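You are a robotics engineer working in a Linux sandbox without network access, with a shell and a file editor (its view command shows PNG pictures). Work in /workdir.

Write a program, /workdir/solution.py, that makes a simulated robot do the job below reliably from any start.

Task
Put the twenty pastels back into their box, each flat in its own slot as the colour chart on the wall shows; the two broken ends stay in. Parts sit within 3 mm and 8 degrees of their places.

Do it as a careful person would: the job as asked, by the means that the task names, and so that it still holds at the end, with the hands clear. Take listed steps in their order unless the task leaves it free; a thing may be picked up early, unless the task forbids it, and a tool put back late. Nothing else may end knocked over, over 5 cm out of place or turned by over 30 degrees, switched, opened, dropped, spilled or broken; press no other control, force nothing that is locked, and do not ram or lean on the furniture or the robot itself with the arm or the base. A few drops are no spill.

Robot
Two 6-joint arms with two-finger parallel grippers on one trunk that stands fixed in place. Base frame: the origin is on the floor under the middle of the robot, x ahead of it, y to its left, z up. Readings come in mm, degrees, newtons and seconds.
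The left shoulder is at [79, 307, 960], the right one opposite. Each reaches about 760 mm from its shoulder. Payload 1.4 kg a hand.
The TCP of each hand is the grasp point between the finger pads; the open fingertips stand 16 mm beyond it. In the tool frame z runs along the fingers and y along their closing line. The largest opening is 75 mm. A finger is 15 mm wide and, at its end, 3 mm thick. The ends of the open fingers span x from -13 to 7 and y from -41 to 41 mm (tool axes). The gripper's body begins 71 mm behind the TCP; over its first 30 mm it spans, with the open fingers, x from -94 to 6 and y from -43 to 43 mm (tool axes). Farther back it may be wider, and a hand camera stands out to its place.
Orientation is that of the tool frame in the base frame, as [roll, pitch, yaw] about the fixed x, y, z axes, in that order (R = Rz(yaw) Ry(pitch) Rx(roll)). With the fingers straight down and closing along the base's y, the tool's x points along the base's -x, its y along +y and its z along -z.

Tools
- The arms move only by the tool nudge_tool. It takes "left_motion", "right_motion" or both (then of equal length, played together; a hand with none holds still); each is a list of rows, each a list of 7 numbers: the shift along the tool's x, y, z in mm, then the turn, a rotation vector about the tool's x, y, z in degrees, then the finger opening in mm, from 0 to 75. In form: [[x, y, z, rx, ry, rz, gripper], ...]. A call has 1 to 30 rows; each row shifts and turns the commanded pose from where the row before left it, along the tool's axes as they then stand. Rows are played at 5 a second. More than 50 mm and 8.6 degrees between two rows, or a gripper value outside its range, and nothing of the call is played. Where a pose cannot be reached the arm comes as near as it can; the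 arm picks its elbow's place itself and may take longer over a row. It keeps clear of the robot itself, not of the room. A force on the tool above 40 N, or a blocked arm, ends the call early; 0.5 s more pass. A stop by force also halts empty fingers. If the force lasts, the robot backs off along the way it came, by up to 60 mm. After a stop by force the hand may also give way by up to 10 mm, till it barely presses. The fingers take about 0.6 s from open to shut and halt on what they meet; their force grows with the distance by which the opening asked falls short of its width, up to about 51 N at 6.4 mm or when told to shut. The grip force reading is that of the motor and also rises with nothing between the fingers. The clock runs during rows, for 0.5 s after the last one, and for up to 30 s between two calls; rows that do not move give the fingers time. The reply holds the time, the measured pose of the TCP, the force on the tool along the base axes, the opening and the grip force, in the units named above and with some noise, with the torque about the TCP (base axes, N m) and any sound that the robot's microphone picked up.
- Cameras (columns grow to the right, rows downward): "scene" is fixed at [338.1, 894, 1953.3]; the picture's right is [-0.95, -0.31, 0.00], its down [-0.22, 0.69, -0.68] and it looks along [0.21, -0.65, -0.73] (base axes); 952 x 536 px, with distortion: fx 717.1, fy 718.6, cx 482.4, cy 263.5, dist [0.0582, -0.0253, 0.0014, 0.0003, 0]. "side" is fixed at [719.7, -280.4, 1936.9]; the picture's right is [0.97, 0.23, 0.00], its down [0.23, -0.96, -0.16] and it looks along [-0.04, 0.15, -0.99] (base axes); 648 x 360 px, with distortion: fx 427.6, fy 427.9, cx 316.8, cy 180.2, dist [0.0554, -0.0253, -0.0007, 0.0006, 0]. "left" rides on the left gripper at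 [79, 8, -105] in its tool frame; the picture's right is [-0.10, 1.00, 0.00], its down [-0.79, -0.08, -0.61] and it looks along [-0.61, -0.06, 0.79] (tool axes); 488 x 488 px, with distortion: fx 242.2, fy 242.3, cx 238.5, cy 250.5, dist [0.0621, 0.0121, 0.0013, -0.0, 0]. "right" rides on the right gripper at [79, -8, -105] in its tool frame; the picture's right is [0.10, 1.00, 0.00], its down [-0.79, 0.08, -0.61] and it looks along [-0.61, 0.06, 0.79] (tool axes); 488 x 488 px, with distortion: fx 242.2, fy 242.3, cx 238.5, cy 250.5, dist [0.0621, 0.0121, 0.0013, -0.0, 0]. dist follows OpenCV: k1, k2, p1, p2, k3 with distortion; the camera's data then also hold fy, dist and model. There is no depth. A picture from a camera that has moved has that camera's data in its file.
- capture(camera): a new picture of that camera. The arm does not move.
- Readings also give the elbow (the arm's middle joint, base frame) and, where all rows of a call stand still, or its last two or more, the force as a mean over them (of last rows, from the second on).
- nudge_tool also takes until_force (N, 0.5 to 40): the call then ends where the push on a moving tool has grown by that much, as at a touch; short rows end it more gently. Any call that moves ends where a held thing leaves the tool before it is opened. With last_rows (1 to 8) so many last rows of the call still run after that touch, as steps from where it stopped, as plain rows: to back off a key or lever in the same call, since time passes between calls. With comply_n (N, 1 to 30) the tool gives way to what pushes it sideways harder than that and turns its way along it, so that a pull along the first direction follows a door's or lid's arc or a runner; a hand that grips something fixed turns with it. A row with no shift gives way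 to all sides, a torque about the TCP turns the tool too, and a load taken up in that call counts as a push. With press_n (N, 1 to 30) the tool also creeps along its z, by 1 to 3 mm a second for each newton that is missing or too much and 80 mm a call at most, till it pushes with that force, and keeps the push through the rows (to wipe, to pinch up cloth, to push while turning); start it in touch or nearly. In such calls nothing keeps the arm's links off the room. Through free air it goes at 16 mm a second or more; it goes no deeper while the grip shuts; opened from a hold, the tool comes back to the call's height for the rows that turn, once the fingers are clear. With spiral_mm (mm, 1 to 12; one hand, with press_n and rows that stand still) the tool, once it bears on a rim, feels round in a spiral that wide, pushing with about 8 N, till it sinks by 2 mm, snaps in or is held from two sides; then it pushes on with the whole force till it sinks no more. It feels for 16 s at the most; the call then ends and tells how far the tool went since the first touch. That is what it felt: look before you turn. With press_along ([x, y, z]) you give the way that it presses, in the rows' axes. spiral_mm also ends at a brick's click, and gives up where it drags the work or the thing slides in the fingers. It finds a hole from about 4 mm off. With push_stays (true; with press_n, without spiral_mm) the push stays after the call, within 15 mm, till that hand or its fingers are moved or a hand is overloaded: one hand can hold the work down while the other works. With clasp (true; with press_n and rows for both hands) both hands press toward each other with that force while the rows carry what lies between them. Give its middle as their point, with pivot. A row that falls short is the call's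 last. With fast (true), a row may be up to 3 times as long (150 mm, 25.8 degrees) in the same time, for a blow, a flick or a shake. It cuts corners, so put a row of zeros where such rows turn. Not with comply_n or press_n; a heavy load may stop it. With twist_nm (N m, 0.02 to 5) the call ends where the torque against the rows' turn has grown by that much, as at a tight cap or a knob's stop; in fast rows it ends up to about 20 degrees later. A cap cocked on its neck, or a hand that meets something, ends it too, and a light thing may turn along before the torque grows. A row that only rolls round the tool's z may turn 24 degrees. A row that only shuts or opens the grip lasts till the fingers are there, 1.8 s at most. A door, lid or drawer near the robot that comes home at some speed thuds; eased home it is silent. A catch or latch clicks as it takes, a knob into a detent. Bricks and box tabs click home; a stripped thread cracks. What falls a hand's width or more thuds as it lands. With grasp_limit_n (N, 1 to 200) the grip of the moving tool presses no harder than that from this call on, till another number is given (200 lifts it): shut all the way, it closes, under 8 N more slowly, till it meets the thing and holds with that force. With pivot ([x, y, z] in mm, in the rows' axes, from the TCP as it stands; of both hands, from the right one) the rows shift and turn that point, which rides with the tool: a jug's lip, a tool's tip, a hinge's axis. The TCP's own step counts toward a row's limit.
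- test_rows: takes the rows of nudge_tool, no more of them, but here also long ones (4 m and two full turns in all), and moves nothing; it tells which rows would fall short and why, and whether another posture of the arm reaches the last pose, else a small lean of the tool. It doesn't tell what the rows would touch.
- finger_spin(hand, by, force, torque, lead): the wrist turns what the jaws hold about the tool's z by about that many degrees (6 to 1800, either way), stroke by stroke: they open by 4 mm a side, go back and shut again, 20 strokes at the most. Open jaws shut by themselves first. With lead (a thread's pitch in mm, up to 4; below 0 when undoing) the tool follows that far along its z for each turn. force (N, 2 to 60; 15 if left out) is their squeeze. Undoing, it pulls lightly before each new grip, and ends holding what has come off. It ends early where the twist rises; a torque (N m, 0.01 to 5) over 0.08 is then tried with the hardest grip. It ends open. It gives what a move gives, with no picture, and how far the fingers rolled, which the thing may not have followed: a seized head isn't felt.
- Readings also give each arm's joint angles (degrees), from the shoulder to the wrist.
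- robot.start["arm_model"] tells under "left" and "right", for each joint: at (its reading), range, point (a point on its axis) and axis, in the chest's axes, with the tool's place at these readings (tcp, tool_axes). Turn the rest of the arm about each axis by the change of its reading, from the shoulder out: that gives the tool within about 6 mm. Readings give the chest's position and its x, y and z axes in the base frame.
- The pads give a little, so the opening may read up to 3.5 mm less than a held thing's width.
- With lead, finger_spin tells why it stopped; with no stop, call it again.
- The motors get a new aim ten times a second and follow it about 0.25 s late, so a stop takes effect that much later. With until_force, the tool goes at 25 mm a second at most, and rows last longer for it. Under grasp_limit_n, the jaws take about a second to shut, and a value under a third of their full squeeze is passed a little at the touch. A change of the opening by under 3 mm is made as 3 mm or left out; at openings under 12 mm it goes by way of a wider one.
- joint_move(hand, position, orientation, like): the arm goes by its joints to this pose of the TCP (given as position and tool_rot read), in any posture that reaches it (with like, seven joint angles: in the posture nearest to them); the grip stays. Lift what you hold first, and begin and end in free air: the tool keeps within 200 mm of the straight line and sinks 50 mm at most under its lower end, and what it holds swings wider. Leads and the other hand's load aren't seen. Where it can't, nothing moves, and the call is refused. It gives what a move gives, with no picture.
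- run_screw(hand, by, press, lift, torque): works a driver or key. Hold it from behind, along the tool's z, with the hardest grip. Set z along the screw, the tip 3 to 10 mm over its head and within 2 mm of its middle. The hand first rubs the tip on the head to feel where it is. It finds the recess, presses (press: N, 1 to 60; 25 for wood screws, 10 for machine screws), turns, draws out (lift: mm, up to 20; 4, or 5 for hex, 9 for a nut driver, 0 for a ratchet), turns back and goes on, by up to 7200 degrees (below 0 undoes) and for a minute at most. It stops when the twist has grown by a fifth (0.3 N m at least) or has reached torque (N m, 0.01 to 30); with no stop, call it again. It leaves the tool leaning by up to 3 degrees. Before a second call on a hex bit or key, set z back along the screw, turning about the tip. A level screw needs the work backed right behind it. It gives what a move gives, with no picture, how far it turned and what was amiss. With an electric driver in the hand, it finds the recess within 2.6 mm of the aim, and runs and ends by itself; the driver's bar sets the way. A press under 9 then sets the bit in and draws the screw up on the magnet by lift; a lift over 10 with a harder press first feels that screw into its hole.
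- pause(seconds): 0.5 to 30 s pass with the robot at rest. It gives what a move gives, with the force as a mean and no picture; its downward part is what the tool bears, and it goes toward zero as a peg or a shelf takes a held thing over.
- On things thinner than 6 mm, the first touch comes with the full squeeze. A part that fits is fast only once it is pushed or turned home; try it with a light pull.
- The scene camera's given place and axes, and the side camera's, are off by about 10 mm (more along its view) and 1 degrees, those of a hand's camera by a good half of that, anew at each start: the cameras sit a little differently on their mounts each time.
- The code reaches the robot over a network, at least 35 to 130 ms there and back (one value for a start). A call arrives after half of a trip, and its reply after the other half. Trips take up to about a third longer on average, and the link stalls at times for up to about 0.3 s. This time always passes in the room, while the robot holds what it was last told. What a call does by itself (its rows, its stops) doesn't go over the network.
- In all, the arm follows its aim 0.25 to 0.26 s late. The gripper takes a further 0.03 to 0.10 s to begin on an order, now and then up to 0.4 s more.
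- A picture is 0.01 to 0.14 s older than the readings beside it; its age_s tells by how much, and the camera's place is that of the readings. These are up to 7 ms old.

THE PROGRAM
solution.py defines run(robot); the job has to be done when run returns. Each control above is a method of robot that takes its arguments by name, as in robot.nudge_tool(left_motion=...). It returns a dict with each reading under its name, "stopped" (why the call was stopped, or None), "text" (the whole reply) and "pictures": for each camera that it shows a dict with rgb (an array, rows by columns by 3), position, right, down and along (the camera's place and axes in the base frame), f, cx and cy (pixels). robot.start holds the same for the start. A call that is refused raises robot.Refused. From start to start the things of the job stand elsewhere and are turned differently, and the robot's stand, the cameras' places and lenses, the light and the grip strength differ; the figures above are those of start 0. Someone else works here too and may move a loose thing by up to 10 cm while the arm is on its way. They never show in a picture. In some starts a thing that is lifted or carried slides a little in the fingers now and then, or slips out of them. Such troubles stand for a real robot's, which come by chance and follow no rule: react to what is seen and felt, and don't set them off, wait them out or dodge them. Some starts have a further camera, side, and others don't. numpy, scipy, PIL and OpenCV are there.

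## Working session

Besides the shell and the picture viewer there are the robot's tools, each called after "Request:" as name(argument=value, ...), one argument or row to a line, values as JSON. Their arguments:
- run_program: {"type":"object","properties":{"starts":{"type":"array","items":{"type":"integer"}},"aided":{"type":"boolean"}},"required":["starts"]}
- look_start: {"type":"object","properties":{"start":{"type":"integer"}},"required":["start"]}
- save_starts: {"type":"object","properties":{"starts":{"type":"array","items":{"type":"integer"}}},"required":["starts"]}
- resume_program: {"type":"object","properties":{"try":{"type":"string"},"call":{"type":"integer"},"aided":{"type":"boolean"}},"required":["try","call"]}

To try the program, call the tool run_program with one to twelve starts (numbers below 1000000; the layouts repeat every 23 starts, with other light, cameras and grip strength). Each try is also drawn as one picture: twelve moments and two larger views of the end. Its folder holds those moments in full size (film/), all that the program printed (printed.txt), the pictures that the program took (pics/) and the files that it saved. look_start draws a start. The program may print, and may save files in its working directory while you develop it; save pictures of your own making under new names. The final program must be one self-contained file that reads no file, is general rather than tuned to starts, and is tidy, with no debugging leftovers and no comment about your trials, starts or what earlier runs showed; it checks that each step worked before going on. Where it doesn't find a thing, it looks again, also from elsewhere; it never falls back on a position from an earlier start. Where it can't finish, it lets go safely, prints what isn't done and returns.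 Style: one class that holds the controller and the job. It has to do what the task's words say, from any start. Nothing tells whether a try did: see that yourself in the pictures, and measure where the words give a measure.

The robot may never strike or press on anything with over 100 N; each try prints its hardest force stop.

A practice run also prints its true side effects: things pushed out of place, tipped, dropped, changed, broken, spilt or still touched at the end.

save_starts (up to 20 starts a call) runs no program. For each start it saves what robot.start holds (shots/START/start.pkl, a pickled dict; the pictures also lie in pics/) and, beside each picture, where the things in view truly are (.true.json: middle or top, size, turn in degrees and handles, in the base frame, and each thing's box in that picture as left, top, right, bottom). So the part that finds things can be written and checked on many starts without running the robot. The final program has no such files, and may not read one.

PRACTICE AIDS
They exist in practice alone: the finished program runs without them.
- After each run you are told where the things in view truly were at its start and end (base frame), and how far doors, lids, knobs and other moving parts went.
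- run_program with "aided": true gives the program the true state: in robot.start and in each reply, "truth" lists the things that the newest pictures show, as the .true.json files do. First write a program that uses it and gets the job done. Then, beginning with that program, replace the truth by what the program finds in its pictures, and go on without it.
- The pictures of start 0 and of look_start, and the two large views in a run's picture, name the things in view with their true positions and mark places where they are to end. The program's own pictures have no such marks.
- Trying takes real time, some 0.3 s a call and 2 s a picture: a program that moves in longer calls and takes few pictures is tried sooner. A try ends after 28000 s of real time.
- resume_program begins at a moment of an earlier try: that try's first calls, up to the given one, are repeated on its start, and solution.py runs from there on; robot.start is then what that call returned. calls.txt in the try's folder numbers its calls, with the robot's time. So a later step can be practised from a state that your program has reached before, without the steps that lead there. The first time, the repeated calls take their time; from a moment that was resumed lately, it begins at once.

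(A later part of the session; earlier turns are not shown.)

```bash
cd /workdir && cat p7_act.py
```

```text
    # ------------------------------------------------------------------ handling the pastels

    def approach(self, pastel, grasp):
        """Bring the open fingers over the pastel, and its pose up to date from there."""
        arm = grasp.arm
        self.use(arm)
        for _ in range(3):
            expected, pastel.last = pastel.pose, pastel.pose[:3, 3]
            self.travel(arm, raised(self.grasp_pose(expected, grasp), 30), self.grasp_opening(pastel, grasp)[0])
            view = self.look(arm)
            if height_of(expected) > SIDE:
                before = self.box
                self.track_box(view)
                pastel.pose = self.box @ inverse(before) @ expected
            seen = self.find_near(view, pastel)
            if seen is not None or height_of(expected) < SIDE:
                pastel.pose = seen
            if pastel.pose is None or self.grasp_ease(pastel.pose, grasp) < -2.2:
                break
            if apart(pastel.pose, expected) < 12 and pastel.pose[:2, 0] @ expected[:2, 0] > 0.97:
                return
        raise Mishap(f'the {pastel.name} pastel is not where it was')

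    def pick(self, pastel, grasp):
        arm = grasp.arm
        pastel.fumbles += 1
        self.approach(pastel, grasp)
        origin, pastel.pose = pastel.pose, None
        goal, opening, on_table = self.grasp_pose(origin, grasp), arm.opening, height_of(origin) < SIDE
        if not on_table:
            tips = apply(inverse(self.box) @ goal, [(0, side * (opening / 2 + 4), 0) for side in (-1, 1)])[:, :2]
            goal[:3, 3] -= self.box[:3, :2] @ (tips - tips.clip(2 - BOX, BOX - 2)).sum(0).clip(-4, 4)
            pastel.entered = apart(origin, self.on_slot(pastel)) < 20
        for attempt in range(6):
            self.settle(arm, raised(goal, 0 if on_table else -2), on_table)
            miss = arm.tip[:3, 3] - goal[:3, 3]
            self.say('settle', miss, arm.lag)
            if ((abs(miss[2]) < 1.1 + 0.2 * attempt if on_table else miss[2] < 0.3 + 0.8 * attempt)
                    and np.hypot(*miss[:2]) < 3.5 + 0.5 * attempt):
                break
            self.rise(arm, height_of(goal) + 24)
        else:
            raise Mishap(f'the fingers do not get down beside the {pastel.name} pastel')
        if not self.grip(arm, pastel.size + 1 if grasp.turn % 180 else SIDE if on_table else DIAGONAL):
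            self.fingers(arm, opening)
            self.rise(arm, CARRY)
            pastel.misses.append(origin)
            raise Mishap(f'the fingers have missed the {pastel.name} pastel')
        level = inverse(self.grasp_pose(origin, Record(turn=grasp.turn, lean=grasp.lean, roll=0))) @ origin
        middle = apply(inverse(arm.tip), origin[:3, 3]) * (1, 0, 1)
        arm.held = Record(pastel=pastel, grasp=grasp, origin=origin, pose=frame(level[:3, :3], middle))
        self.rise(arm, height_of(goal) + 36)
        self.check_hold(arm)
        pastel.entered, pastel.fumbles = False, 0

    def grip(self, arm, widest):
        """Shut the fingers gently on something that is this wide at the most; tells whether they hold it."""
        opening = widest - SQUEEZE
        for attempt in range(5):
            if attempt:
                self.fingers(arm, min(arm.width + 5, 75))
            self.fingers(arm, opening)
            self.say('grip', opening, arm.width, arm.grip)
            holds = arm.grip > 5 and arm.width - opening > 1.8
            if holds and (arm.grip < GENTLE or attempt > 1) or not holds and attempt and opening == SIDE - SQUEEZE:
                break
            if not holds:
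                opening = max(arm.width - 2.6, SIDE - SQUEEZE)
        return holds and self.holds(arm)

    @staticmethod
    def holds(arm):
        return arm.grip > 3 and 0.7 < arm.width - arm.opening < 4.5

    def check_hold(self, arm):
        if not self.holds(arm):
            arm.lost = arm.tip[:3, 3]
            raise Mishap(f'the {arm.held.pastel.name} pastel is not properly in the fingers')

    def lay(self, arm, pose):
        pastel, tip = arm.held.pastel, pose @ inverse(arm.held.pose)
        self.travel(arm, raised(tip, 25))
        self.settle(arm, raised(tip, -1), False)
        laid = arm.tip @ arm.held.pose
        self.say('lay', height_of(laid) - 5)
        self.fingers(arm, min(arm.width + 16, 75))
        arm.held, pastel.pose = None, flat(*laid[:2, 3], yaw_of(laid), TABLE + SIDE / 2)
        self.rise(arm, 40)

    def ferry(self, pastel):
        """Move a pastel to a spot that is out of the box's way, and from where it can be put in."""
        grasp, spot = self.plan_ferrying(pastel)
        self.say('FERRY', pastel.name, grasp.arm.hand, grasp.turn, grasp.lean, grasp.roll, pastel.pose[:3, 3], spot[:2, 3])
        self.pick(pastel, grasp)
        grasp.arm.held.origin = spot
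        self.lay(grasp.arm, spot)

    def hover(self, arm, place):
        """Bring the hand to this pose over the box, and the box's pose up to date from there; gives the picture."""
        for _ in range(3):
            self.settle(arm, self.box @ place)
            view = self.look(arm)
            self.track_box(view)
            if apart(arm.tip, self.box @ place) < 8:
                break
        return view

    def dip(self, arm, entry, shift):
        """Lower the held pastel's outer end onto its slot; gives how far off that end is seen to be."""
        hold = arm.held.pose @ flat(0, 0, arm.held.grasp.turn, 0)
        self.settle(arm, self.box @ frame(position=shift) @ entry.pose @ inverse(hold), False)
        self.check_hold(arm)
        self.rep(arm, entry, 'read')
        view = self.look(arm)
        self.track_box(view)
        self.centre_hold(view)
        self.rep(arm, entry, 'dip')
        hold = arm.held.pose @ flat(0, 0, arm.held.grasp.turn, 0)
        return apply(inverse(self.box) @ arm.tip @ hold @ inverse(entry.pose), entry.point) - entry.point

    def enter(self, arm):
        """Get the outer end of the held pastel into its slot, and let go of it there."""
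        held, pastel = arm.held, arm.held.pastel
        entry = self.find_entry(self.box, pastel, arm, held.grasp.lean, -3)
        if entry is None:
            raise Mishap(f'the slot of the {pastel.name} pastel is out of reach')
        self.say('INSERT', pastel.name, arm.hand, held.grasp.lean, entry.merit)
        over = raised(entry.pose @ inverse(held.pose @ flat(0, 0, held.grasp.turn, 0)), 16)
        self.travel(arm, self.box @ raised(over, 20))
        self.centre_hold(self.hover(arm, over))
        shift, presses = np.array([0, 0, -4.0]), 0
        for attempt in range(14):
            off = self.dip(arm, entry, shift)
            if abs(off[0]) < 0.5 + 0.02 * attempt and abs(off[1]) < (1.2 if pastel.worn else 3) and off[2] < -1.5 + 0.1 * attempt:
                self.push(arm, [raised(arm.tip, part * min(-9 - off[2], -2)) for part in (0.3, 0.6, 1)], 3)
                self.rep(arm, entry, 'press')
                if apply(inverse(self.box) @ arm.tip, held.pose[:3, 3])[2] < FOAM + 3.1 - 0.6 * presses:
                    self.fingers(arm, 16)
                    arm.held, pastel.entered, pastel.misses = None, True, []
                    return self.rise(arm, FOAM + 30)
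                presses += 1
            shift[:2] -= (0.5 if attempt < 3 else 0.3) * off[:2].clip(-2, 2)
            self.rise(arm, over[2, 3])
            if presses == 2:
                break
        raise Mishap(f'the {pastel.name} pastel does not go into its slot')

    def on_slot(self, pastel):
        return self.box @ flat(*pastel.slot, 90, FOAM + SIDE / 2)

    def shove(self, arm, pastel, lean, beyond):
        """Push the pastel's raised end along until it drops, by opening the fingers behind it."""
        self.settle(arm, self.box @ raised(self.slot_pose(pastel, -BEHIND, lean), 3), False)
        place = apply(inverse(self.box), arm.tip[:3, 3])
        gap = (pastel.slot[1] - place[1]) * np.sign(pastel.slot[1]) - pastel.slot_length / 2
        self.say('   shove from', place[0] - pastel.slot[0], gap, place[2] - FOAM, arm.hand, lean, self.true(pastel))
        reach = 2 * (gap + beyond - 3)
        self.fingers(arm, reach / 2, reach, 0)

    def pat(self, arm, pastel, lean, force):
        """Press the pastel down near its inner end; tells whether it feels level with the foam."""
        place = self.box @ self.slot_pose(pastel, 11, lean)
        self.push(arm, [raised(arm.tip, 10), raised(arm.tip, 20), raised(place, 23)])
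        self.settle(arm, raised(place, -5), False)
        height = apply(inverse(self.box) @ arm.tip, FINGER[0, :4])[:, 2].min()
        if force and height > FOAM + 1.6:
            self.push(arm, [raised(arm.tip, -3), raised(arm.tip, -6)], force)
            height = apply(inverse(self.box) @ arm.tip, FINGER[0, :4])[:, 2].min()
        self.say('PAT', pastel.name, height, force, self.true(pastel, True))
        self.rise(arm, FOAM + 30)
        return height < FOAM + 1.6

    def seat(self, pastel):
        """Get a pastel that has entered its slot to lie flat in it; failing that, note where it is to be picked up."""
        arm, lean = self.find_shover(pastel)
        over, level = raised(self.slot_pose(pastel, -BEHIND, lean), 25), pastel.worn
        self.use(arm)
        self.travel(arm, self.box @ raised(over, 20), 0)
        for attempt in range(4):
            state = self.slot_state(self.hover(arm, over), pastel)
            self.say('STATE', pastel.name, state, *self.dbg, self.true(pastel))
            if state == 'flat' and level:
                pastel.home = True
                return
            if state == 'empty' or attempt == 3 or state == 'askew' and attempt:
                break
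            if state != 'flat':
                self.shove(arm, pastel, lean, 2 + attempt)
            level = self.pat(arm, pastel, lean, 3 * attempt)
            self.push(arm, [self.box @ raised(over, 18)])
        pastel.entered, pastel.last = False, self.on_slot(pastel)[:3, 3]
        pastel.pose = None if state == 'empty' else self.on_slot(pastel)
        raise Mishap(f'the {pastel.name} pastel does not lie flat in its slot')

    def search(self, pastel):
        """Look for a pastel around where it last was, on the box, and then all over the table."""
        views = []
        places = [self.box[:3, 3]] if pastel.last is None else [pastel.last, self.box[:3, 3]]
        for yaw, place in product((0, 70, -70), places):
            views.append(self.watch(place, yaw))
            self.identify(views)
            if pastel.pose is not None:
                return
        found = [seen for view in views for seen in self.sightings(view, [pastel], FOAM)
                 if self.unlike(pastel, seen.colour, seen.length) < 4 and all(apart(seen.pose, miss) > 10 for miss in pastel.misses)]
        if found:
            pastel.pose = min(found, key=lambda seen: self.unlike(pastel, seen.colour, seen.length) + 10 * seen.misfit).pose
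            return
        for arm in self.arms:
            self.identify(self.sweep(arm))
            if pastel.pose is not None:
                return
        raise Mishap(f'the {pastel.name} pastel is nowhere to be seen')

    # ------------------------------------------------------------------ handling the box

    def track_box(self, view):
        """Bring the box's pose up to date from a close picture."""
        box = self.fit_box([view], self.box)
        if box is None:
            self.box_lost = True
            raise Mishap('the box is not where it was')
        self.say('box', apply(inverse(self.box), box[:3, 3])[:2], height_of(box), yaw_of(box) - yaw_of(self.box), self.share, 'drift', apply(inverse(self.work), box[:3, 3])[:2], yaw_of(box) - yaw_of(self.work))
        self.box = box

    def find_box(self):
        views = []
        for yaw in (0, 60, -60):
            views.append(self.watch(self.box[:3, 3], yaw))
            box = self.fit_box(views, self.box)
            box = self.fit_box(views, self.spot_box(views)) if box is None else box
            if box is not None:
                self.box, self.box_lost = flattened(box), False
                return
        raise Mishap('the box is nowhere to be seen')

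    def stroke(self, start, goal, along, height, least_lean):
        """The arm, and its poses from first to last, for leading the box by both fingertips at this place of it."""
        def tip(box, lean):
            return box @ tool_pose((along, 0, height + 6 * np.sin(np.radians(lean))), 0, lean)

        options = []
        for arm in self.arms:
            leans = [next((lean for lean in range(least_lean, 47, 2) if self.ease(arm, tip(box, lean)) > 0), None)
                     for box in (start, goal)]
            if None not in leans:
                options.append((sum(leans) - 0.01 * arm.side * start[1, 3], arm, leans))
        if not options:
            raise Mishap('the box is out of reach')
        _, arm, leans = min(options, key=lambda option: option[0])
        change = inverse(start) @ goal
        return arm, [tip(start @ frame(turn(part * turn_of(change[:3, :3])), part * change[:3, 3]), np.interp(part, (0, 1), leans))
                     for part in np.linspace(0, 1, int(apart(start, goal) / 11) + 2)]

    def pull_box(self):
        """Draw the box near, with a fingertip in each slot of its front row."""
        arm, tips = self.stroke(self.box, self.work @ flat(-8, 0, 0, 0), self.pastels[9].slot[0] + 5, FOAM - 5, 30)
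        self.use(arm)
        self.travel(arm, raised(tips[0], 30), 64)
        self.settle(arm, raised(tips[0], -5), False)
        self.push(arm, [raised(tip, -7) for tip in tips])
        self.say('pulled', arm.hand, arm.tip[:3, 3] - tips[-1][:3, 3])
        self.fingers(arm, 64)
        self.rise(arm, CARRY)
        self.box = self.work
        self.find_box()

    def push_box(self):
        """Slide the box back to where it stood, with both fingertips on its front wall."""
        arm, tips = self.stroke(self.box @ flat(-12, 0, 0, 0), self.home, -BOX[0] - 5, 8, 14)
        self.use(arm)
        self.travel(arm, raised(tips[0], 30), 70)
        self.settle(arm, tips[0])
        self.push(arm, tips)
        self.say('pushed', arm.hand, arm.tip[:3, 3] - tips[-1][:3, 3])
        self.push(arm, [tips[-1] @ frame(position=(0, 0, -back)) for back in (10, 25)])
        self.rise(arm, CARRY)
        self.box = self.home
        self.find_box()
```

```bash
cd /workdir && cat p8_job.py p4_box.py
```

```text
    # ------------------------------------------------------------------ the job

    def attempt(self, step, *arguments):
        """Do a step; after a mishap, get the hands empty."""
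        try:
            step(*arguments)
        except (Mishap, self.robot.Refused) as mishap:
            self.say('MISHAP', str(mishap))
            for arm in self.arms:
                self.empty(arm)

    def empty(self, arm):
        """Lay down what the hand still holds, or note where it was lost."""
        for _ in range(3):
            if arm.held is None:
                return
            if arm.grip < 3:
                arm.held.pastel.last = arm.lost
                break
            try:
                self.lay(arm, arm.held.origin)
            except (Mishap, self.robot.Refused):
                continue
        arm.held = None
        self.fingers(arm, 40)

    def take_stock(self):
        views = self.survey()
        self.identify(views)
        rough = self.spot_box(views)
        self.box = self.fit_box(views, rough)
        if self.box is None:
            self.box = rough
            self.find_box()
        self.home = self.box = flattened(self.box)
        self.map_table(views)
        self.plan_work()
        self.say('missing', [p.name for p in self.pastels if p.pose is None], self.home[:2, 3], self.work[:2, 3])

    def in_lane(self, pastel):
        return pastel.pose is None or min(self.box_distance(box, apply(pastel.pose, self.corners(pastel.size))).min()
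                                          for box in self.lane()) < 14

    def clear(self, pastel):
        pastel.tries += 1
        if pastel.pose is None:
            self.search(pastel)
        if self.in_lane(pastel):
            self.ferry(pastel)

    def fetch_box(self):
        """Clear the way, and draw the box to where the hands reach all of its slots."""
        for _ in range(4):
            while blocking := [pastel for pastel in self.pastels if pastel.tries < 4 and self.in_lane(pastel)]:
                self.attempt(self.clear, min(blocking, key=lambda pastel: (pastel.tries, self.crowding(pastel))))
            self.identify([self.watch((self.box[:3, 3] + self.work[:3, 3]) / 2)])
            self.find_box()
            if not any(pastel.tries < 4 and self.in_lane(pastel) for pastel in self.pastels):
                self.mark()
                self.attempt(self.pull_box)
            self.say('box off', apply(inverse(self.work), self.box[:3, 3]), yaw_of(self.box) - yaw_of(self.work))
            if apart(self.box, self.work) < 25:
                return

    def crowding(self, pastel):
        """How awkward it is to take this pastel next: for its neighbours, or for a change of hands."""
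        if pastel.pose is None:
            return 0
        room = self.loose_room(apply(pastel.pose, [(0, -15, 0), (0, 15, 0)]), pastel, [self.box]).min()
        return max(8 - room, 0) - 0.004 * self.busy.side * pastel.pose[1, 3]

    def advance(self, loose):
        """Put the handiest of these pastels into its slot, or at least bring it nearer to that."""
        drift = apply(inverse(self.work), self.box[:3, 3])[1]
        loose.sort(key=lambda pastel: 5 * pastel.tries + self.crowding(pastel) + 0.15 * drift * np.sign(pastel.slot[1])
                   - 12 * (pastel.pose is None)
                   - 99 * (pastel.entered or pastel.pose is not None and height_of(pastel.pose) > SIDE))
        pastel = loose[0]
        pastel.tries += 1
        if self.box_lost:
            self.find_box()
        if not pastel.entered:
            if pastel.pose is None:
                self.search(pastel)
            grasp = self.plan_placing(pastel)
            if grasp is None:
                return self.ferry(pastel)
            self.pick(pastel, grasp)
            self.enter(grasp.arm)
        self.seat(pastel)

    def fill_box(self):
        for pastel in self.pastels:
            pastel.tries = 0
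        while loose := [pastel for pastel in self.pastels if not pastel.home and pastel.tries < 10]:
            self.mark()
            self.attempt(self.advance, loose)

    def return_box(self):
        for _ in range(4):
            self.find_box()
            self.say('box from home', apply(inverse(self.home), self.box[:3, 3]), yaw_of(self.box) - yaw_of(self.home))
            if apart(self.box, self.home) < 25:
                return
            self.mark()
            self.attempt(self.push_box)

    def withdraw(self):
        for arm in self.arms:
            self.empty(arm)
            self.travel(arm, self.around(arm, *REST), 75)

    def run(self):
        for step in (self.take_stock, self.fetch_box, self.fill_box, self.return_box, self.withdraw):
            if self.home is not None or step in (self.take_stock, self.withdraw):
                try:
                    step()
                except (Mishap, self.robot.Refused) as mishap:
                    print('Broke off a step:', mishap)
        left = [pastel.name for pastel in self.pastels if not pastel.home]
        print('Not in their slots: ' + ', '.join(left) if left else 'All twenty pastels are in their slots.')
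        if self.home is not None and apart(self.box, self.home) > 40:
            print('The box is not back in its place.')
    # ------------------------------------------------------------------ seeing the box and the table

    def table_map(self, views, height):
        """Tones of all views laid on one level plane, as a weighted mean, with each cell's place."""
        total, weights = 0, 1e-6
        for view in views:
            tones, clear, grid = self.plan_view(view, self.tones(view), flat(560, 0, 0, height), (400, 660), 4)
            way = view.pose[:3, 3] - grid
            weight = clear * (way[..., 2] / np.linalg.norm(way, axis=2)) ** 6
            total, weights = total + np.clip(tones, -2, 2) * weight[..., None], weights + weight
        return total / weights[..., None], weights > 1e-3, grid

    def spot_box(self, views):
        """The rough pose of the box: the darkest oblong of its size that hasn't the wood's hue."""
        tones, seen, grid = self.table_map(views, TABLE + FOAM)
        dark = np.float32(seen * np.where((tones[..., 2] < -0.7) & (tones[..., 1] < -0.3) & (tones[..., 1] > -1.4), 1, -1))
        wood = np.float32(seen & (np.abs(tones[..., :2]) < (0.2, 0.3)).all(2))
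        cells = np.stack(np.meshgrid(*[np.arange(-160, 161, 4)] * 2, indexing='ij'), -1)
        best = (-np.inf,)
        for yaw in range(-40, 41, 2):
            out = (np.abs(cells @ flat(0, 0, yaw)[:2, :2]) - BOX).max(2)
            score = (cv2.filter2D(dark, -1, np.float32(out < 0), borderType=cv2.BORDER_CONSTANT)
                     + cv2.filter2D(wood, -1, np.float32((out > 0) & (out < 24)), borderType=cv2.BORDER_CONSTANT))
            best = max(best, (score.max(), yaw, score.argmax()))
        return flat(*grid.reshape(-1, 3)[best[2], :2], best[1])

    def box_edges(self, eye):
        """Points of the box's outline and of the slots' edges that show from this place, each with its way to the light."""
        def oblong(middle, half, height, counts):
            return [(*(middle + half * (normal + part * np.eye(2)[1 - axis])), height, *normal, 0)
                    for axis in (0, 1) for normal in (np.eye(2)[axis], -np.eye(2)[axis])
                    for part in np.linspace(-1, 1, 2 * counts[axis] + 1)[1::2]]

        outline = oblong(0, BOX, RIM, (14, 22))
        empty = [edge for pastel in self.pastels if not pastel.home
                 for edge in oblong(pastel.slot, np.array([SLOT_WIDTH, pastel.slot_length]) / 2, FOAM, (4, 1))]
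        filled = [edge for pastel in self.pastels if pastel.home and pastel.colour[2] > -0.4
                  for edge in oblong(pastel.slot, np.array([SIDE, pastel.size]) / 2, FOAM, (3, 1))]
        points, normals = np.split(np.array(outline + empty + filled), 2, axis=1)
        outer, bright = np.arange(len(points)) < len(outline), np.arange(len(points)) >= len(outline + empty)
        facing = ((points - eye) * normals).sum(1)
        points[outer & (facing < 0), 2] = 0
        normals[bright] *= -1
        over_rim = points + (eye - points) * (RIM - FOAM) / (eye[2] - FOAM)
        shows = outer | ((bright | (facing > 0.15 * eye[2])) & (np.abs(over_rim[:, :2]) < BOX - 4).all(1))
        return points[shows], normals[shows], outer[shows]

    def edge_profiles(self, view, box, offsets):
        """For each edge point in sight, how steeply the picture brightens at these offsets from it."""
        eye = apply(inverse(box), view.pose[:3, 3])
        points, normals, outer = self.box_edges(eye)
        along = np.cross((0, 0, 1), normals)
        where = self.pixels(view, apply(box, points[:, None, None] + offsets[:, None, None] * normals[:, None, None]
                                        + np.linspace(-3, 3, 5)[:, None] * along[:, None, None]))[..., ::-1].T
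        clear = map_coordinates(view.clear, where, order=0).min(0).T > 0
        light = (view.rgb / np.float32(255)) ** GAMMA
        red, green, blue = (map_coordinates(light[..., k], where, order=1).mean(0).T for k in range(3))
        levels = red + (green + blue) * ~outer[:, None]
        slope = gaussian_filter1d(levels, 2.0, order=1)
        reddening = maximum_filter1d(gaussian_filter1d((red - blue) / (red + blue + 0.003), 2.0, order=1), 7)
        contrast = np.where(outer[:, None], 2 * reddening, slope / (gaussian_filter1d(levels, 4.0) + 0.003)) * clear
        way = points - eye
        weight = np.minimum(1, 170 * eye[2] / (way ** 2).sum(1)) * clear[:, len(offsets) // 2]
        push = np.c_[normals[:, :2], -(way * normals).sum(1) / way[:, 2]]
        lever = np.c_[push, np.radians(np.cross(points, push))]
        keep = weight > 0.25
        return [part[keep] for part in (slope, contrast, weight, lever, outer, points)]

    def all_profiles(self, views, box, offsets):
        return map(np.concatenate, zip(*[self.edge_profiles(view, box, offsets) for view in views]))

    def refine_box(self, views, box):
        """Fit the box's pose to the edges close by; with it comes the share of them that agree."""
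        moved = np.zeros(6)
        for half in (3.5, 2.5, 1.5, 1.5):
            offsets = np.arange(-half - 2, half + 2.1, EDGE_STEP)
            slope, contrast, weight, lever, outer, points = self.all_profiles(views, box, offsets)
            peak = 8 + slope[:, 8:-8].argmax(1)
            good = (peak > 8) & (peak < len(offsets) - 9) & (contrast[np.arange(len(peak)), peak] > np.where(outer, 0.06, 0.03))
            if good.sum() < 15 or outer.sum() < 8:
                return 0.0, box
            change = fit(lambda x: ((lever @ x - offsets[peak])[good] * weight[good], (moved + x) / BOX_SPREAD),
                         np.zeros(6), 0.1 + 0.15 * half, 4)
            box, moved = box @ twist(change), moved + change
        agree = np.where(outer, contrast[:, 8:-8].max(1) > 0.1 * weight, good & (np.abs(lever @ change - offsets[peak]) < 1))
        ends = outer & (np.abs(lever[:, 0]) > 0.5)
        shares = [(weight @ (agree & group) + 0.6) / (weight @ group + 1) for group in (~outer, outer & ~ends, ends)]
        self.dbg = Record(points=points, outer=outer, good=good, agree=agree, moved=moved, lever=lever, shares=shares)
        return np.mean(shares) * (min(shares) > 0.4), box

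    def slide_box(self, views, box):
        """The pose within two centimetres of this one at which the box's edges show most strongly."""
        offsets = np.arange(-31, 31.1, EDGE_STEP)
        _, contrast, weight, lever, outer, points = self.all_profiles(views, box, offsets)
        gain = maximum_filter1d(np.clip(contrast, 0, np.where(outer, 0.3, 0.1)[:, None]), 5) * weight[:, None]
        shifts, best = np.array(list(product(range(-21, 22), repeat=2))), (-1,)
        for yaw in np.linspace(-7, 7, 22):
            index = np.round((shifts @ lever[:, :2].T + yaw * lever[:, 5] - offsets[0]) / EDGE_STEP).astype(int)
            total = gain[np.arange(len(gain)), index.clip(0, len(offsets) - 1)].sum(1)
            best = max(best, (total.max(), *shifts[total.argmax()], yaw))
        return box @ flat(*best[1:], 0)

    def fit_box(self, views, box):
        """The box's pose from its edges, looked for around the given one; None where they don't fit."""
        fits = [self.refine_box(views, flattened(box))]
        if fits[0][0] < 0.85:
            fits.append(self.refine_box(views, self.slide_box(views, flattened(box))))
        share, box = max(fits, key=lambda found: found[0])
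        self.share = share
        return box if share > 0.7 else None

    def find_edge(self, view, pose, points, way, first, last):
        """How far from these points of a thing, along that way, the picture's colour changes most steeply."""
        offsets = np.arange(first - 1, last + 1.05, 0.1)
        where = self.pixels(view, apply(pose, np.array(points) + offsets[:, None, None] * way))[..., ::-1].T
        light = (view.rgb / np.float32(255)) ** GAMMA
        profiles = [map_coordinates(light[..., k], where, order=1).mean(0) for k in range(3)]
        return offsets[10 + np.linalg.norm(gaussian_filter1d(profiles, 5, order=1), axis=0)[10:-10].argmax()]

    def centre_hold(self, view):
        """Bring up to date how far off the hand's middle the fingers hold a pastel, going by its two upper edges."""
        arm, held = view.arm, view.arm.held
        places = np.sign(held.pose[0, 0]) * (held.pastel.size / 2 - np.linspace(5, 12, 12))
        right, left = [self.find_edge(view, view.tip @ held.pose, [(x, y, SIDE / 2) for x in places], (0, 1, 0), -2.5, 2.5)
                       for y in (-SIDE / 2, SIDE / 2)]
        if abs(left - right) < 0.55 and not held.pastel.worn:
            arm.offsets.append(held.pose[1, 3] + held.pose[1, 1] * (left + right) / 2)
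        held.pose[1, 3] = np.median(arm.offsets[-9:] or [0])

    def slot_state(self, view, pastel):
        """What a slanting view from the front shows of a pastel in its slot, going by where its far edge appears."""
        outward = np.sign(pastel.slot[1]) * pastel.size * (0.7 if pastel.worn else 1)
        inner, outer = [self.find_edge(view, self.box, [(*pastel.slot + (0, part * outward), FOAM) for part in parts],
                                       (1, 0, 0), 2.5, 13) for parts in (np.linspace(-0.25, -0.1, 9), np.linspace(0.2, 0.35, 9))]
        colour = self.top_colour(view, raised(self.on_slot(pastel), -SIDE / 2), pastel.length)
        self.dbg = inner, outer, colour, None if colour is None else self.unlike(pastel, colour)
        if max(abs(inner - SIDE / 2), abs(outer - SIDE / 2)) > 1.1:
            return 'raised' if inner > outer + 1.2 else 'askew'
        return 'flat' if colour is not None and self.unlike(pastel, colour) < 6 else 'empty'
```

```bash
cd /workdir && cat p3_pastel.py harness.py mk.py x4.py x10.py dev.py
```

```text
    # ------------------------------------------------------------------ seeing the pastels

    @staticmethod
    def log_tones(view):
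        """Per pixel: log(red / green), log(green / blue) and log brightness."""
        level = np.log(cv2.GaussianBlur(view.rgb.astype(np.float32), (0, 0), 0.7) + 6)
        return np.dstack([level[..., 0] - level[..., 1], level[..., 1] - level[..., 2], level.mean(2)])

    def wood_tone(self, view):
        tones = self.log_tones(view)
        wood = (view.clear > 0) & (np.abs(tones[..., :2] - view.arm.wood) < (0.2, 0.35)).all(2)
        return np.median(tones[wood], 0) if wood.sum() > 2000 else np.r_[view.arm.wood, 4.6]

    def tones(self, view):
        """The picture's tones, relative to the wood's in this camera."""
        if view.tones is None:
            view.tones = np.float32(self.log_tones(view) - np.r_[view.arm.wood, self.wood_tone(view)[2]])
        return view.tones

    @staticmethod
    def corners(length, worn=False):
        """The corners of a pastel; a worn one tapers toward its +x."""
        squares = [(x, y, z) for x in (-length / 2, length / 2 - 16 * worn) for y in (-5, 5) for z in (-5, 5)]
        rings = [(length / 2 - x, radius * np.cos(angle), radius * np.sin(angle))
                 for x, radius in ((8, 4.9), (3, 3.7), (0, 1.3)) for angle in np.arange(8) * np.pi / 4]
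        return np.array(squares + rings * worn)

    def blobs(self, view, pastels, plane, half):
        """For each of these pastels, the rough poses of the patches of its hue and size on a square of that plane."""
        tones, clear, grid = self.plan_view(view, self.tones(view), plane, (half, half), 1)
        way = grid - view.pose[:3, 3]
        clear &= np.hypot(way[..., 0], way[..., 1]) < -1.7 * way[..., 2]
        for pastel in pastels:
            off = np.linalg.norm((tones[..., :2] - pastel.colour[:2]) @ HUE_SCALE, axis=2)
            alike = (clear & (off < 0.45 * np.linalg.norm(pastel.colour[:2] @ HUE_SCALE))
                     & (np.abs(tones[..., 2] - pastel.colour[2] + 0.25) < 0.85))
            _, parts, sizes, _ = cv2.connectedComponentsWithStats(
                cv2.morphologyEx(np.uint8(alike), cv2.MORPH_OPEN, np.ones((4, 4))))
            for label in np.nonzero((sizes[:, 4] > 5 * pastel.length) & (sizes[:, 4] < 32 * pastel.length))[0]:
                part = parts == label
                points = grid[part][:, :2]
                spread, axes = np.linalg.eigh(np.cov(points.T))
                width, length = np.sqrt(12 * spread)
                if width < 28 and -14 < length - pastel.length < 20 and self.unlike(pastel, np.median(tones[part], 0)) < 6:
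                    yield pastel, flat(*points.mean(0), np.degrees(np.arctan2(axes[1, 1], axes[0, 1])), plane[2, 3])

    @staticmethod
    def unlike(pastel, colour, length=None):
        """How far a colour and a length are from this pastel's, counted in their usual scatter."""
        off = (colour - pastel.colour) / ((0.03, 0.04, 0.25) + (0.08, 0.08, 0) * np.abs(pastel.colour))
        return np.linalg.norm(np.r_[off, 0 if length is None else (length - pastel.length) / 2.5])

    def top_colour(self, view, pose, length):
        points = [(x, y, SIDE / 2) for x in np.linspace(-1, 1, 15) * (length / 2 - 7) for y in (-1.5, 0, 1.5)]
        column, row = np.clip(np.round(self.pixels(view, apply(pose, points))), 0, len(view.clear) - 1).astype(int).T
        seen = view.clear[row, column] > 0
        return np.median(self.tones(view)[row[seen], column[seen]], 0) if seen.sum() > 10 else None

    def outline_depth(self, view, pose, shape, where):
        """How many pixels these image points lie within the outline of a shape at this pose."""
        corners = self.pixels(view, apply(pose, shape))
        hull = corners[cv2.convexHull(corners.astype(np.float32), returnPoints=False)[:, 0]]
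        sides = np.roll(hull, -1, 0) - hull
        normals = sides[:, ::-1] * (-1, 1) / (np.linalg.norm(sides, axis=1)[:, None] + 1e-9)
        return (where @ normals.T - (hull * normals).sum(1)).min(1)

    def fit_pastel(self, view, pose, length, colour, spread, length_spread, worn=False):
        """Fit a pastel's outline to the pixels of its hue; spread says how freely its pose may change, axis by axis."""
        spread = np.r_[spread, length_spread]
        free = spread > 0
        change = np.zeros(7)
        for reach in (10, 5):
            start, shape = pose @ twist(change[:6]), self.corners(length + change[6], worn)
            corners = self.pixels(view, apply(start, shape))
            low, high = np.clip([corners.min(0) - reach, corners.max(0) + reach], 0, len(view.clear)).astype(int)
            where = np.stack(np.meshgrid(np.arange(low[0], high[0]), np.arange(low[1], high[1])), -1).reshape(-1, 2)
            where = where[view.clear[where[:, 1], where[:, 0]] > 0]
            depth = self.outline_depth(view, start, shape, where)
            where, depth = where[depth > -reach], depth[depth > -reach]
            if (depth > 0).sum() < 60 or (depth < -2).sum() < 60:
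                return None
            hue = self.tones(view)[where[:, 1], where[:, 0], :2] @ HUE_SCALE
            ground = np.median(hue[depth < -2], 0)
            step = colour[:2] @ HUE_SCALE - ground
            share = (hue - ground) @ step / (step @ step + 1e-6)
            stray = np.abs((hue - ground) @ (step[1], -step[0])) / (step @ step + 1e-6)
            share = np.clip(2.2 * share - 0.45, 0, 1) * (stray < 0.6)

            def misfit(x):
                change[free] = x
                inside = self.outline_depth(view, pose @ twist(change[:6]), self.corners(length + change[6], worn), where)
                return 0.5 + 0.5 * np.tanh(inside / (0.2 * reach)) - share, x / spread[free]

            error = misfit(fit(misfit, change[free], 1.0, 4, 0.02))[0]
        return Record(pose=pose @ twist(change[:6]), length=length + change[6], change=change,
                      misfit=(error ** 2).sum() / (depth > 0).sum(), shown=(depth > 0).sum() / cv2.contourArea(cv2.convexHull(np.float32(corners))))

    def sightings(self, view, pastels, ground):
        """Where things like these pastels lie in this view, on the table or, higher up, on the box."""
        found = []
        for pastel, pose in self.blobs(view, pastels, flat(*view.pose[:2, 3], 0, TABLE + ground + SIDE / 2), 300):
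            colour = self.top_colour(view, pose, pastel.length)
            on_box = self.box is not None and self.box_distance(self.box, pose[:3, 3]) < 0
            if colour is None or on_box != (ground > 0) or any(apart(seen.pose, pose) < 8 for seen in found):
                continue
            seen = self.fit_pastel(view, pose, pastel.length, colour, (5, 5, 0, 0, 0, 8), 10)
            if seen and seen.misfit < (0.4 if on_box else 0.2):
                seen.colour = self.top_colour(view, seen.pose, seen.length)
                way = view.pose[:3, 3] - seen.pose[:3, 3]
                seen.weight = (way[2] / np.linalg.norm(way)) ** 4 * seen.shown ** 2
                if seen.colour is not None and seen.shown > 0.8:
                    found.append(seen)
        return found

    def identify(self, views):
        """Find the pastels on the table in the views and note their poses; one that isn't seen keeps the pose it has."""
        pastels = [pastel for pastel in self.pastels if not pastel.entered]
        groups = []
        for seen in sorted((s for view in views for s in self.sightings(view, pastels, 0)), key=lambda s: -s.weight):
            group = next((g for g in groups if apart(g[0].pose, seen.pose) < 11), None)
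            if group:
                group.append(seen)
            else:
                groups.append([seen])
        costs = np.outer([5 if pastel.pose is None else 2.5 for pastel in pastels], np.ones(len(groups) + len(pastels)))
        for k, group in enumerate(groups):
            colour, length = np.median([s.colour for s in group[:5]], 0), np.median([s.length for s in group[:5]])
            unlike = np.array([self.unlike(pastel, colour, length) - 1.5 * self.lies_at(pastel, group[0].pose)
                               for pastel in self.pastels])
            costs[:, k] = (3 * unlike - 2 * unlike.min() + 1 / len(group))[[pastel.index for pastel in pastels]]
        for i, k in zip(*linear_sum_assignment(costs)):
            if k < len(groups):
                pastels[i].pose = groups[k][0].pose

    def lies_at(self, pastel, pose):
        known = self.box @ flat(*pastel.slot, 90, 0) if pastel.home else pastel.pose
        return known is not None and apart(known, pose) < 9 and abs(known[:2, 0] @ pose[:2, 0]) > 0.97

    def find_near(self, view, pastel):
        """The pastel's pose as seen from close by around where it was; None if it isn't there."""
        poses = [pose for _, pose in self.blobs(view, [pastel], flat(*pastel.pose[:2, 3], 0, pastel.pose[2, 3]), 70)]
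        for pose in sorted(poses, key=lambda pose: apart(pose, pastel.pose)) + [pastel.pose]:
            colour = self.top_colour(view, pose, pastel.length)
            seen = colour is not None and self.fit_pastel(view, pose, pastel.length, colour, (5, 5, 0, 0, 0, 8), 3)
            if (not seen or seen.misfit > 0.2 or self.unlike(pastel, colour, seen.length) > 4
                    or any(self.lies_at(other, seen.pose) for other in self.pastels if other is not pastel)):
                continue
            if pastel.worn:
                fits = [self.fit_pastel(view, seen.pose @ flat(0, 0, yaw, 0) @ flat(2, 0, 0, 0), pastel.size - 1, colour,
                                        (5, 5, 0, 0, 0, 8), 0.3, True) for yaw in (0, 180)]
                seen = min(filter(None, fits), key=lambda found: found.misfit, default=seen)
            return seen.pose @ flat(0, 0, 180 * (seen.pose[:2, 0] @ pastel.pose[:2, 0] < 0), 0)
        return None


import pickle, time, traceback
np.set_printoptions(suppress=True, linewidth=220, formatter={'float': lambda x: f'{x:.2f}'})
LIMIT=1500
class Limit(Exception): pass
class Spy:
    def __init__(s, robot): s.r=robot; s.start=robot.start; s.Refused=robot.Refused; s.log=[]; s.n=0; s.last=robot.start
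    def __getattr__(s, name):
        def call(**k):
            if len(s.log)>=LIMIT: raise Limit()
            r=getattr(s.r,name)(**k); s.n+=1
            s.log.append((s.n,name,k,{a:b for a,b in r.items() if a not in('pictures','text') and (a!='truth' or name=='capture')}))
            s.truth=r.get('truth')
            if r.get('heard'): print(f'[{s.n} 0s] HEARD',r['heard'])
            if 'time_s' in r and name!='capture': s.last=r
            return r
        return call
class Dev(PastelJob):
    views=[]; marks={}
    def look(s, arm):
        v=PastelJob.look(s,arm); v.n=s.robot.n; v.truth=s.robot.log[-1][3].get('truth'); v.box=getattr(s,'box',None); v.homes=[p.home for p in s.pastels]; v.held=arm.held and (arm.held.pastel.index,arm.held.pose.copy()); v.width=arm.width
        for u in s.views[-40:-30]: u.tones=None
        s.views.append(v); return v
    def say(s,*a): print(f'[{s.robot.n} {s.robot.last.get("time_s",0):.0f}s]',*[f'{x:.2f}' if isinstance(x,float) else x for x in a])
    def rep(s,arm,entry,what):
        hold=arm.held.pose@flat(0,0,arm.held.grasp.turn,0); P=inverse(s.box)@arm.tip@hold; off=apply(P@inverse(entry.pose),entry.point)-entry.point
        s.say('  ',what,'off',off,'mid',P[2,3],'rot',np.degrees(turn_of(P[:3,:3]@entry.pose[:3,:3].T)),'w',arm.width,arm.grip,'b',arm.held.pose[1,3],s.true(arm.held.pastel,what=='press'))
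    def true(s,pastel,fresh=False):
        if 'truth' not in s.robot.start: return ''
        T=s.robot.truth; return ''.join(f"T z={t['centre'][2]:.0f} tilt={t['tilt']} foot={t['foot_top_z'][0]-760:.0f}" for t in T or [] if t['name']==pastel.name+' pastel')
    def state(s): return {k:v for k,v in s.__dict__.items() if k not in('robot','dbg')}
    def mark(s): s.marks[s.robot.n]=pickle.dumps(s.state())
    def dump(s):
        for v in s.views: v.tones=None
        pickle.dump(dict(views=s.views,log=s.robot.log,state=s.state(),marks=s.marks),open('dev.pkl','wb'))
def run(robot):
    if RESUME: j=Dev.__new__(Dev); j.robot=Spy(robot)
    else: j=Dev(Spy(robot))
    try:
        if RESUME:
            import base64,zlib; j.robot.n=RESUME[0]; j.__dict__.update(pickle.loads(zlib.decompress(base64.b64decode(RESUME[1]))))
        experiment(j)
    except Limit: print('call limit')
    except Exception: traceback.print_exc(file=__import__('sys').stdout)
    finally: j.dump(); print('\n'.join(['.'*150]*14))
import sys,pickle,base64,zlib
from dev import source
s=source()+open('harness.py').read()+open(sys.argv[1]).read()
R=None
if len(sys.argv)>2:
    n=int(sys.argv[3]); R=(n,base64.b64encode(zlib.compress(pickle.load(open(sys.argv[2]+'/dev.pkl','rb'))['marks'][n])).decode())
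s+=f'\nRESUME={R!r}\n'; compile(s,'s','exec'); open('solution.py','w').write(s)

def experiment(j): j.run()

LIMIT=170
def experiment(j):
    for p in j.pastels: p.entered=False; p.fumbles=0
    for a in j.arms: a.offsets=[]; j.jump(a,a.q)
    j.fill_box()
import pickle,sys,time,glob,os
from PIL import Image
def source():
    parts=sorted(glob.glob('/workdir/p[0-9]*_*.py')); s=open(parts[0]).read()
    s=s.replace("\n\n\ndef turn(vector)","\n"+open('/workdir/consts.py').read()+"\n\ndef turn(vector)",1)
    return s+''.join(open(p).read() for p in parts[1:])
open('/workdir/v/_src.py','w').write(source()); exec(compile(source(),'/workdir/v/_src.py','exec'))
np.set_printoptions(suppress=True,linewidth=220,formatter={'float':lambda x:f'{x:6.2f}'})
def oldlog(path):
    L=pickle.load(open(path+'/log.pkl','rb')); j=PastelJob.__new__(PastelJob); j.robot=Record(start=L[0][2]); j.arms=[j.make_arm(h) for h in HANDS]
    import kin
    V=[]; last=L[0][2]; C=None; A={h:kin.Arm(last,h) for h in HANDS}
    for n,k,r in L:
        if 'left_position' in r: last=r; C=k.get('C')
        for a in j.arms:
            if n=='capture' and a.hand in r['pictures']:
                q=j.refine_joints(a,j.read_joints(a,last),j.picture_pose(r['pictures'][a.hand])@inverse(a.mount)); qc=np.degrees(A[a.hand].ik(C[a.hand],np.radians(q))[0]); sl=np.tanh((q-qc)/.3)
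                V.append(Record(arm=a,q=q,qc=qc,slack=sl,rgb=r['pictures'][a.hand]['rgb'],pose=j.camera_pose(a,q),truth=r.get('truth'),width=last[a.hand+'_gripper_width']))
    for a in j.arms:
        j.find_fingers(a,[v for v in V if v.arm is a and v.width>70][:12])
    for v in V: v.clear=j.clear_mask(v.arm,v.width); v.pose=j.camera_pose(v.arm,v.q,v.slack)
    return j,V
def show(ims,name='a',cols=None):
    if isinstance(ims,list):
        cols=cols or len(ims); ims=ims+[ims[0]*0]*(-len(ims)%cols); ims=np.vstack([np.hstack(ims[i:i+cols]) for i in range(0,len(ims),cols)])
    Image.fromarray(np.clip(ims,0,255).astype(np.uint8)).save(f'/workdir/v/{name}.png')
RUNS=[f'runs/007_start{s}' for s in range(101,109)]+['runs/006_start0','runs/006_start35']
def truth_of(V):
    T={}
    for v in V:
        for t in v.truth or []: T[t['name'].replace(' pastel','')]=t
    return T
def calibrated(r):
    if not os.path.exists(r+'/cal.pkl'):
        j,V=oldlog(r); W=j.calibrate([v for v in V if v.width>70][:24]); pickle.dump((j.arms,W,j.dbg),open(r+'/cal.pkl','wb'))
    j=PastelJob.__new__(PastelJob); j.arms,W,j.dbg=pickle.load(open(r+'/cal.pkl','rb')); return j,W
def prep(j,W):
    for a in j.arms:
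        a.wood=np.array([.39,.56]); U=[v for v in W if v.arm is a]
        a.wood=np.median([j.wood_tone(v)[:2] for v in U],0)
        for v in U: v.tones=None
def similarity(A,B):
    M,_=cv2.estimateAffinePartial2D(np.float32(A),np.float32(B),method=cv2.LMEDS); return M
def outline(im,j,v,pose,L,z=1,col=(255,255,255),off=(0,0)):
    c=(j.pixels(v,apply(pose,j.corners(L)))+.5-off)*z-.5; cv2.polylines(im,[np.round(cv2.convexHull(c.astype(np.float32))*16).astype(np.int32)],True,col,1,cv2.LINE_AA,4); return tuple(c.max(0).astype(int))
def mkp(j): j.pastels=[Record(name=n,colour=np.array(c),length=L,slot=np.array([x,y],float),slot_length=sl,home=False,pose=None) for n,c,L,x,y,sl in CHART]
def load(r):
    D=pickle.load(open(glob.glob(f'/workdir/runs/{r}*')[0]+'/dev.pkl','rb')); j=PastelJob.__new__(PastelJob); j.__dict__.update(D['state']); return j,{v.n:v for v in D['views']},D['log']
def bright(im,g=.6): return (255*(im/255)**g).astype(np.uint8)
def trace(j,L):
    C={}; Q={}; out=[]
    for n,name,k,r in L:
        if name=='joint_move': C[k['hand']]=frame(Rotation.from_euler('xyz',k['orientation'],degrees=True).as_matrix(),k['position'])
        for a in j.arms:
            rows=k.get(a.hand+'_motion')
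            if rows:
                A=[j.ideal_joints(a,C[a.hand])]
                for row in rows: C[a.hand]=C[a.hand]@twist(row[:6]); A.append(j.ideal_joints(a,C[a.hand]))
                out.append(Record(n=n,arm=a,aims=np.array(A),q0=Q[a.hand],q=j.ideal_joints(a,j.read_pose(a,r)),r=r))
            if a.hand+'_position' in r and name!='capture': Q[a.hand]=j.ideal_joints(a,j.read_pose(a,r))
    return out
```

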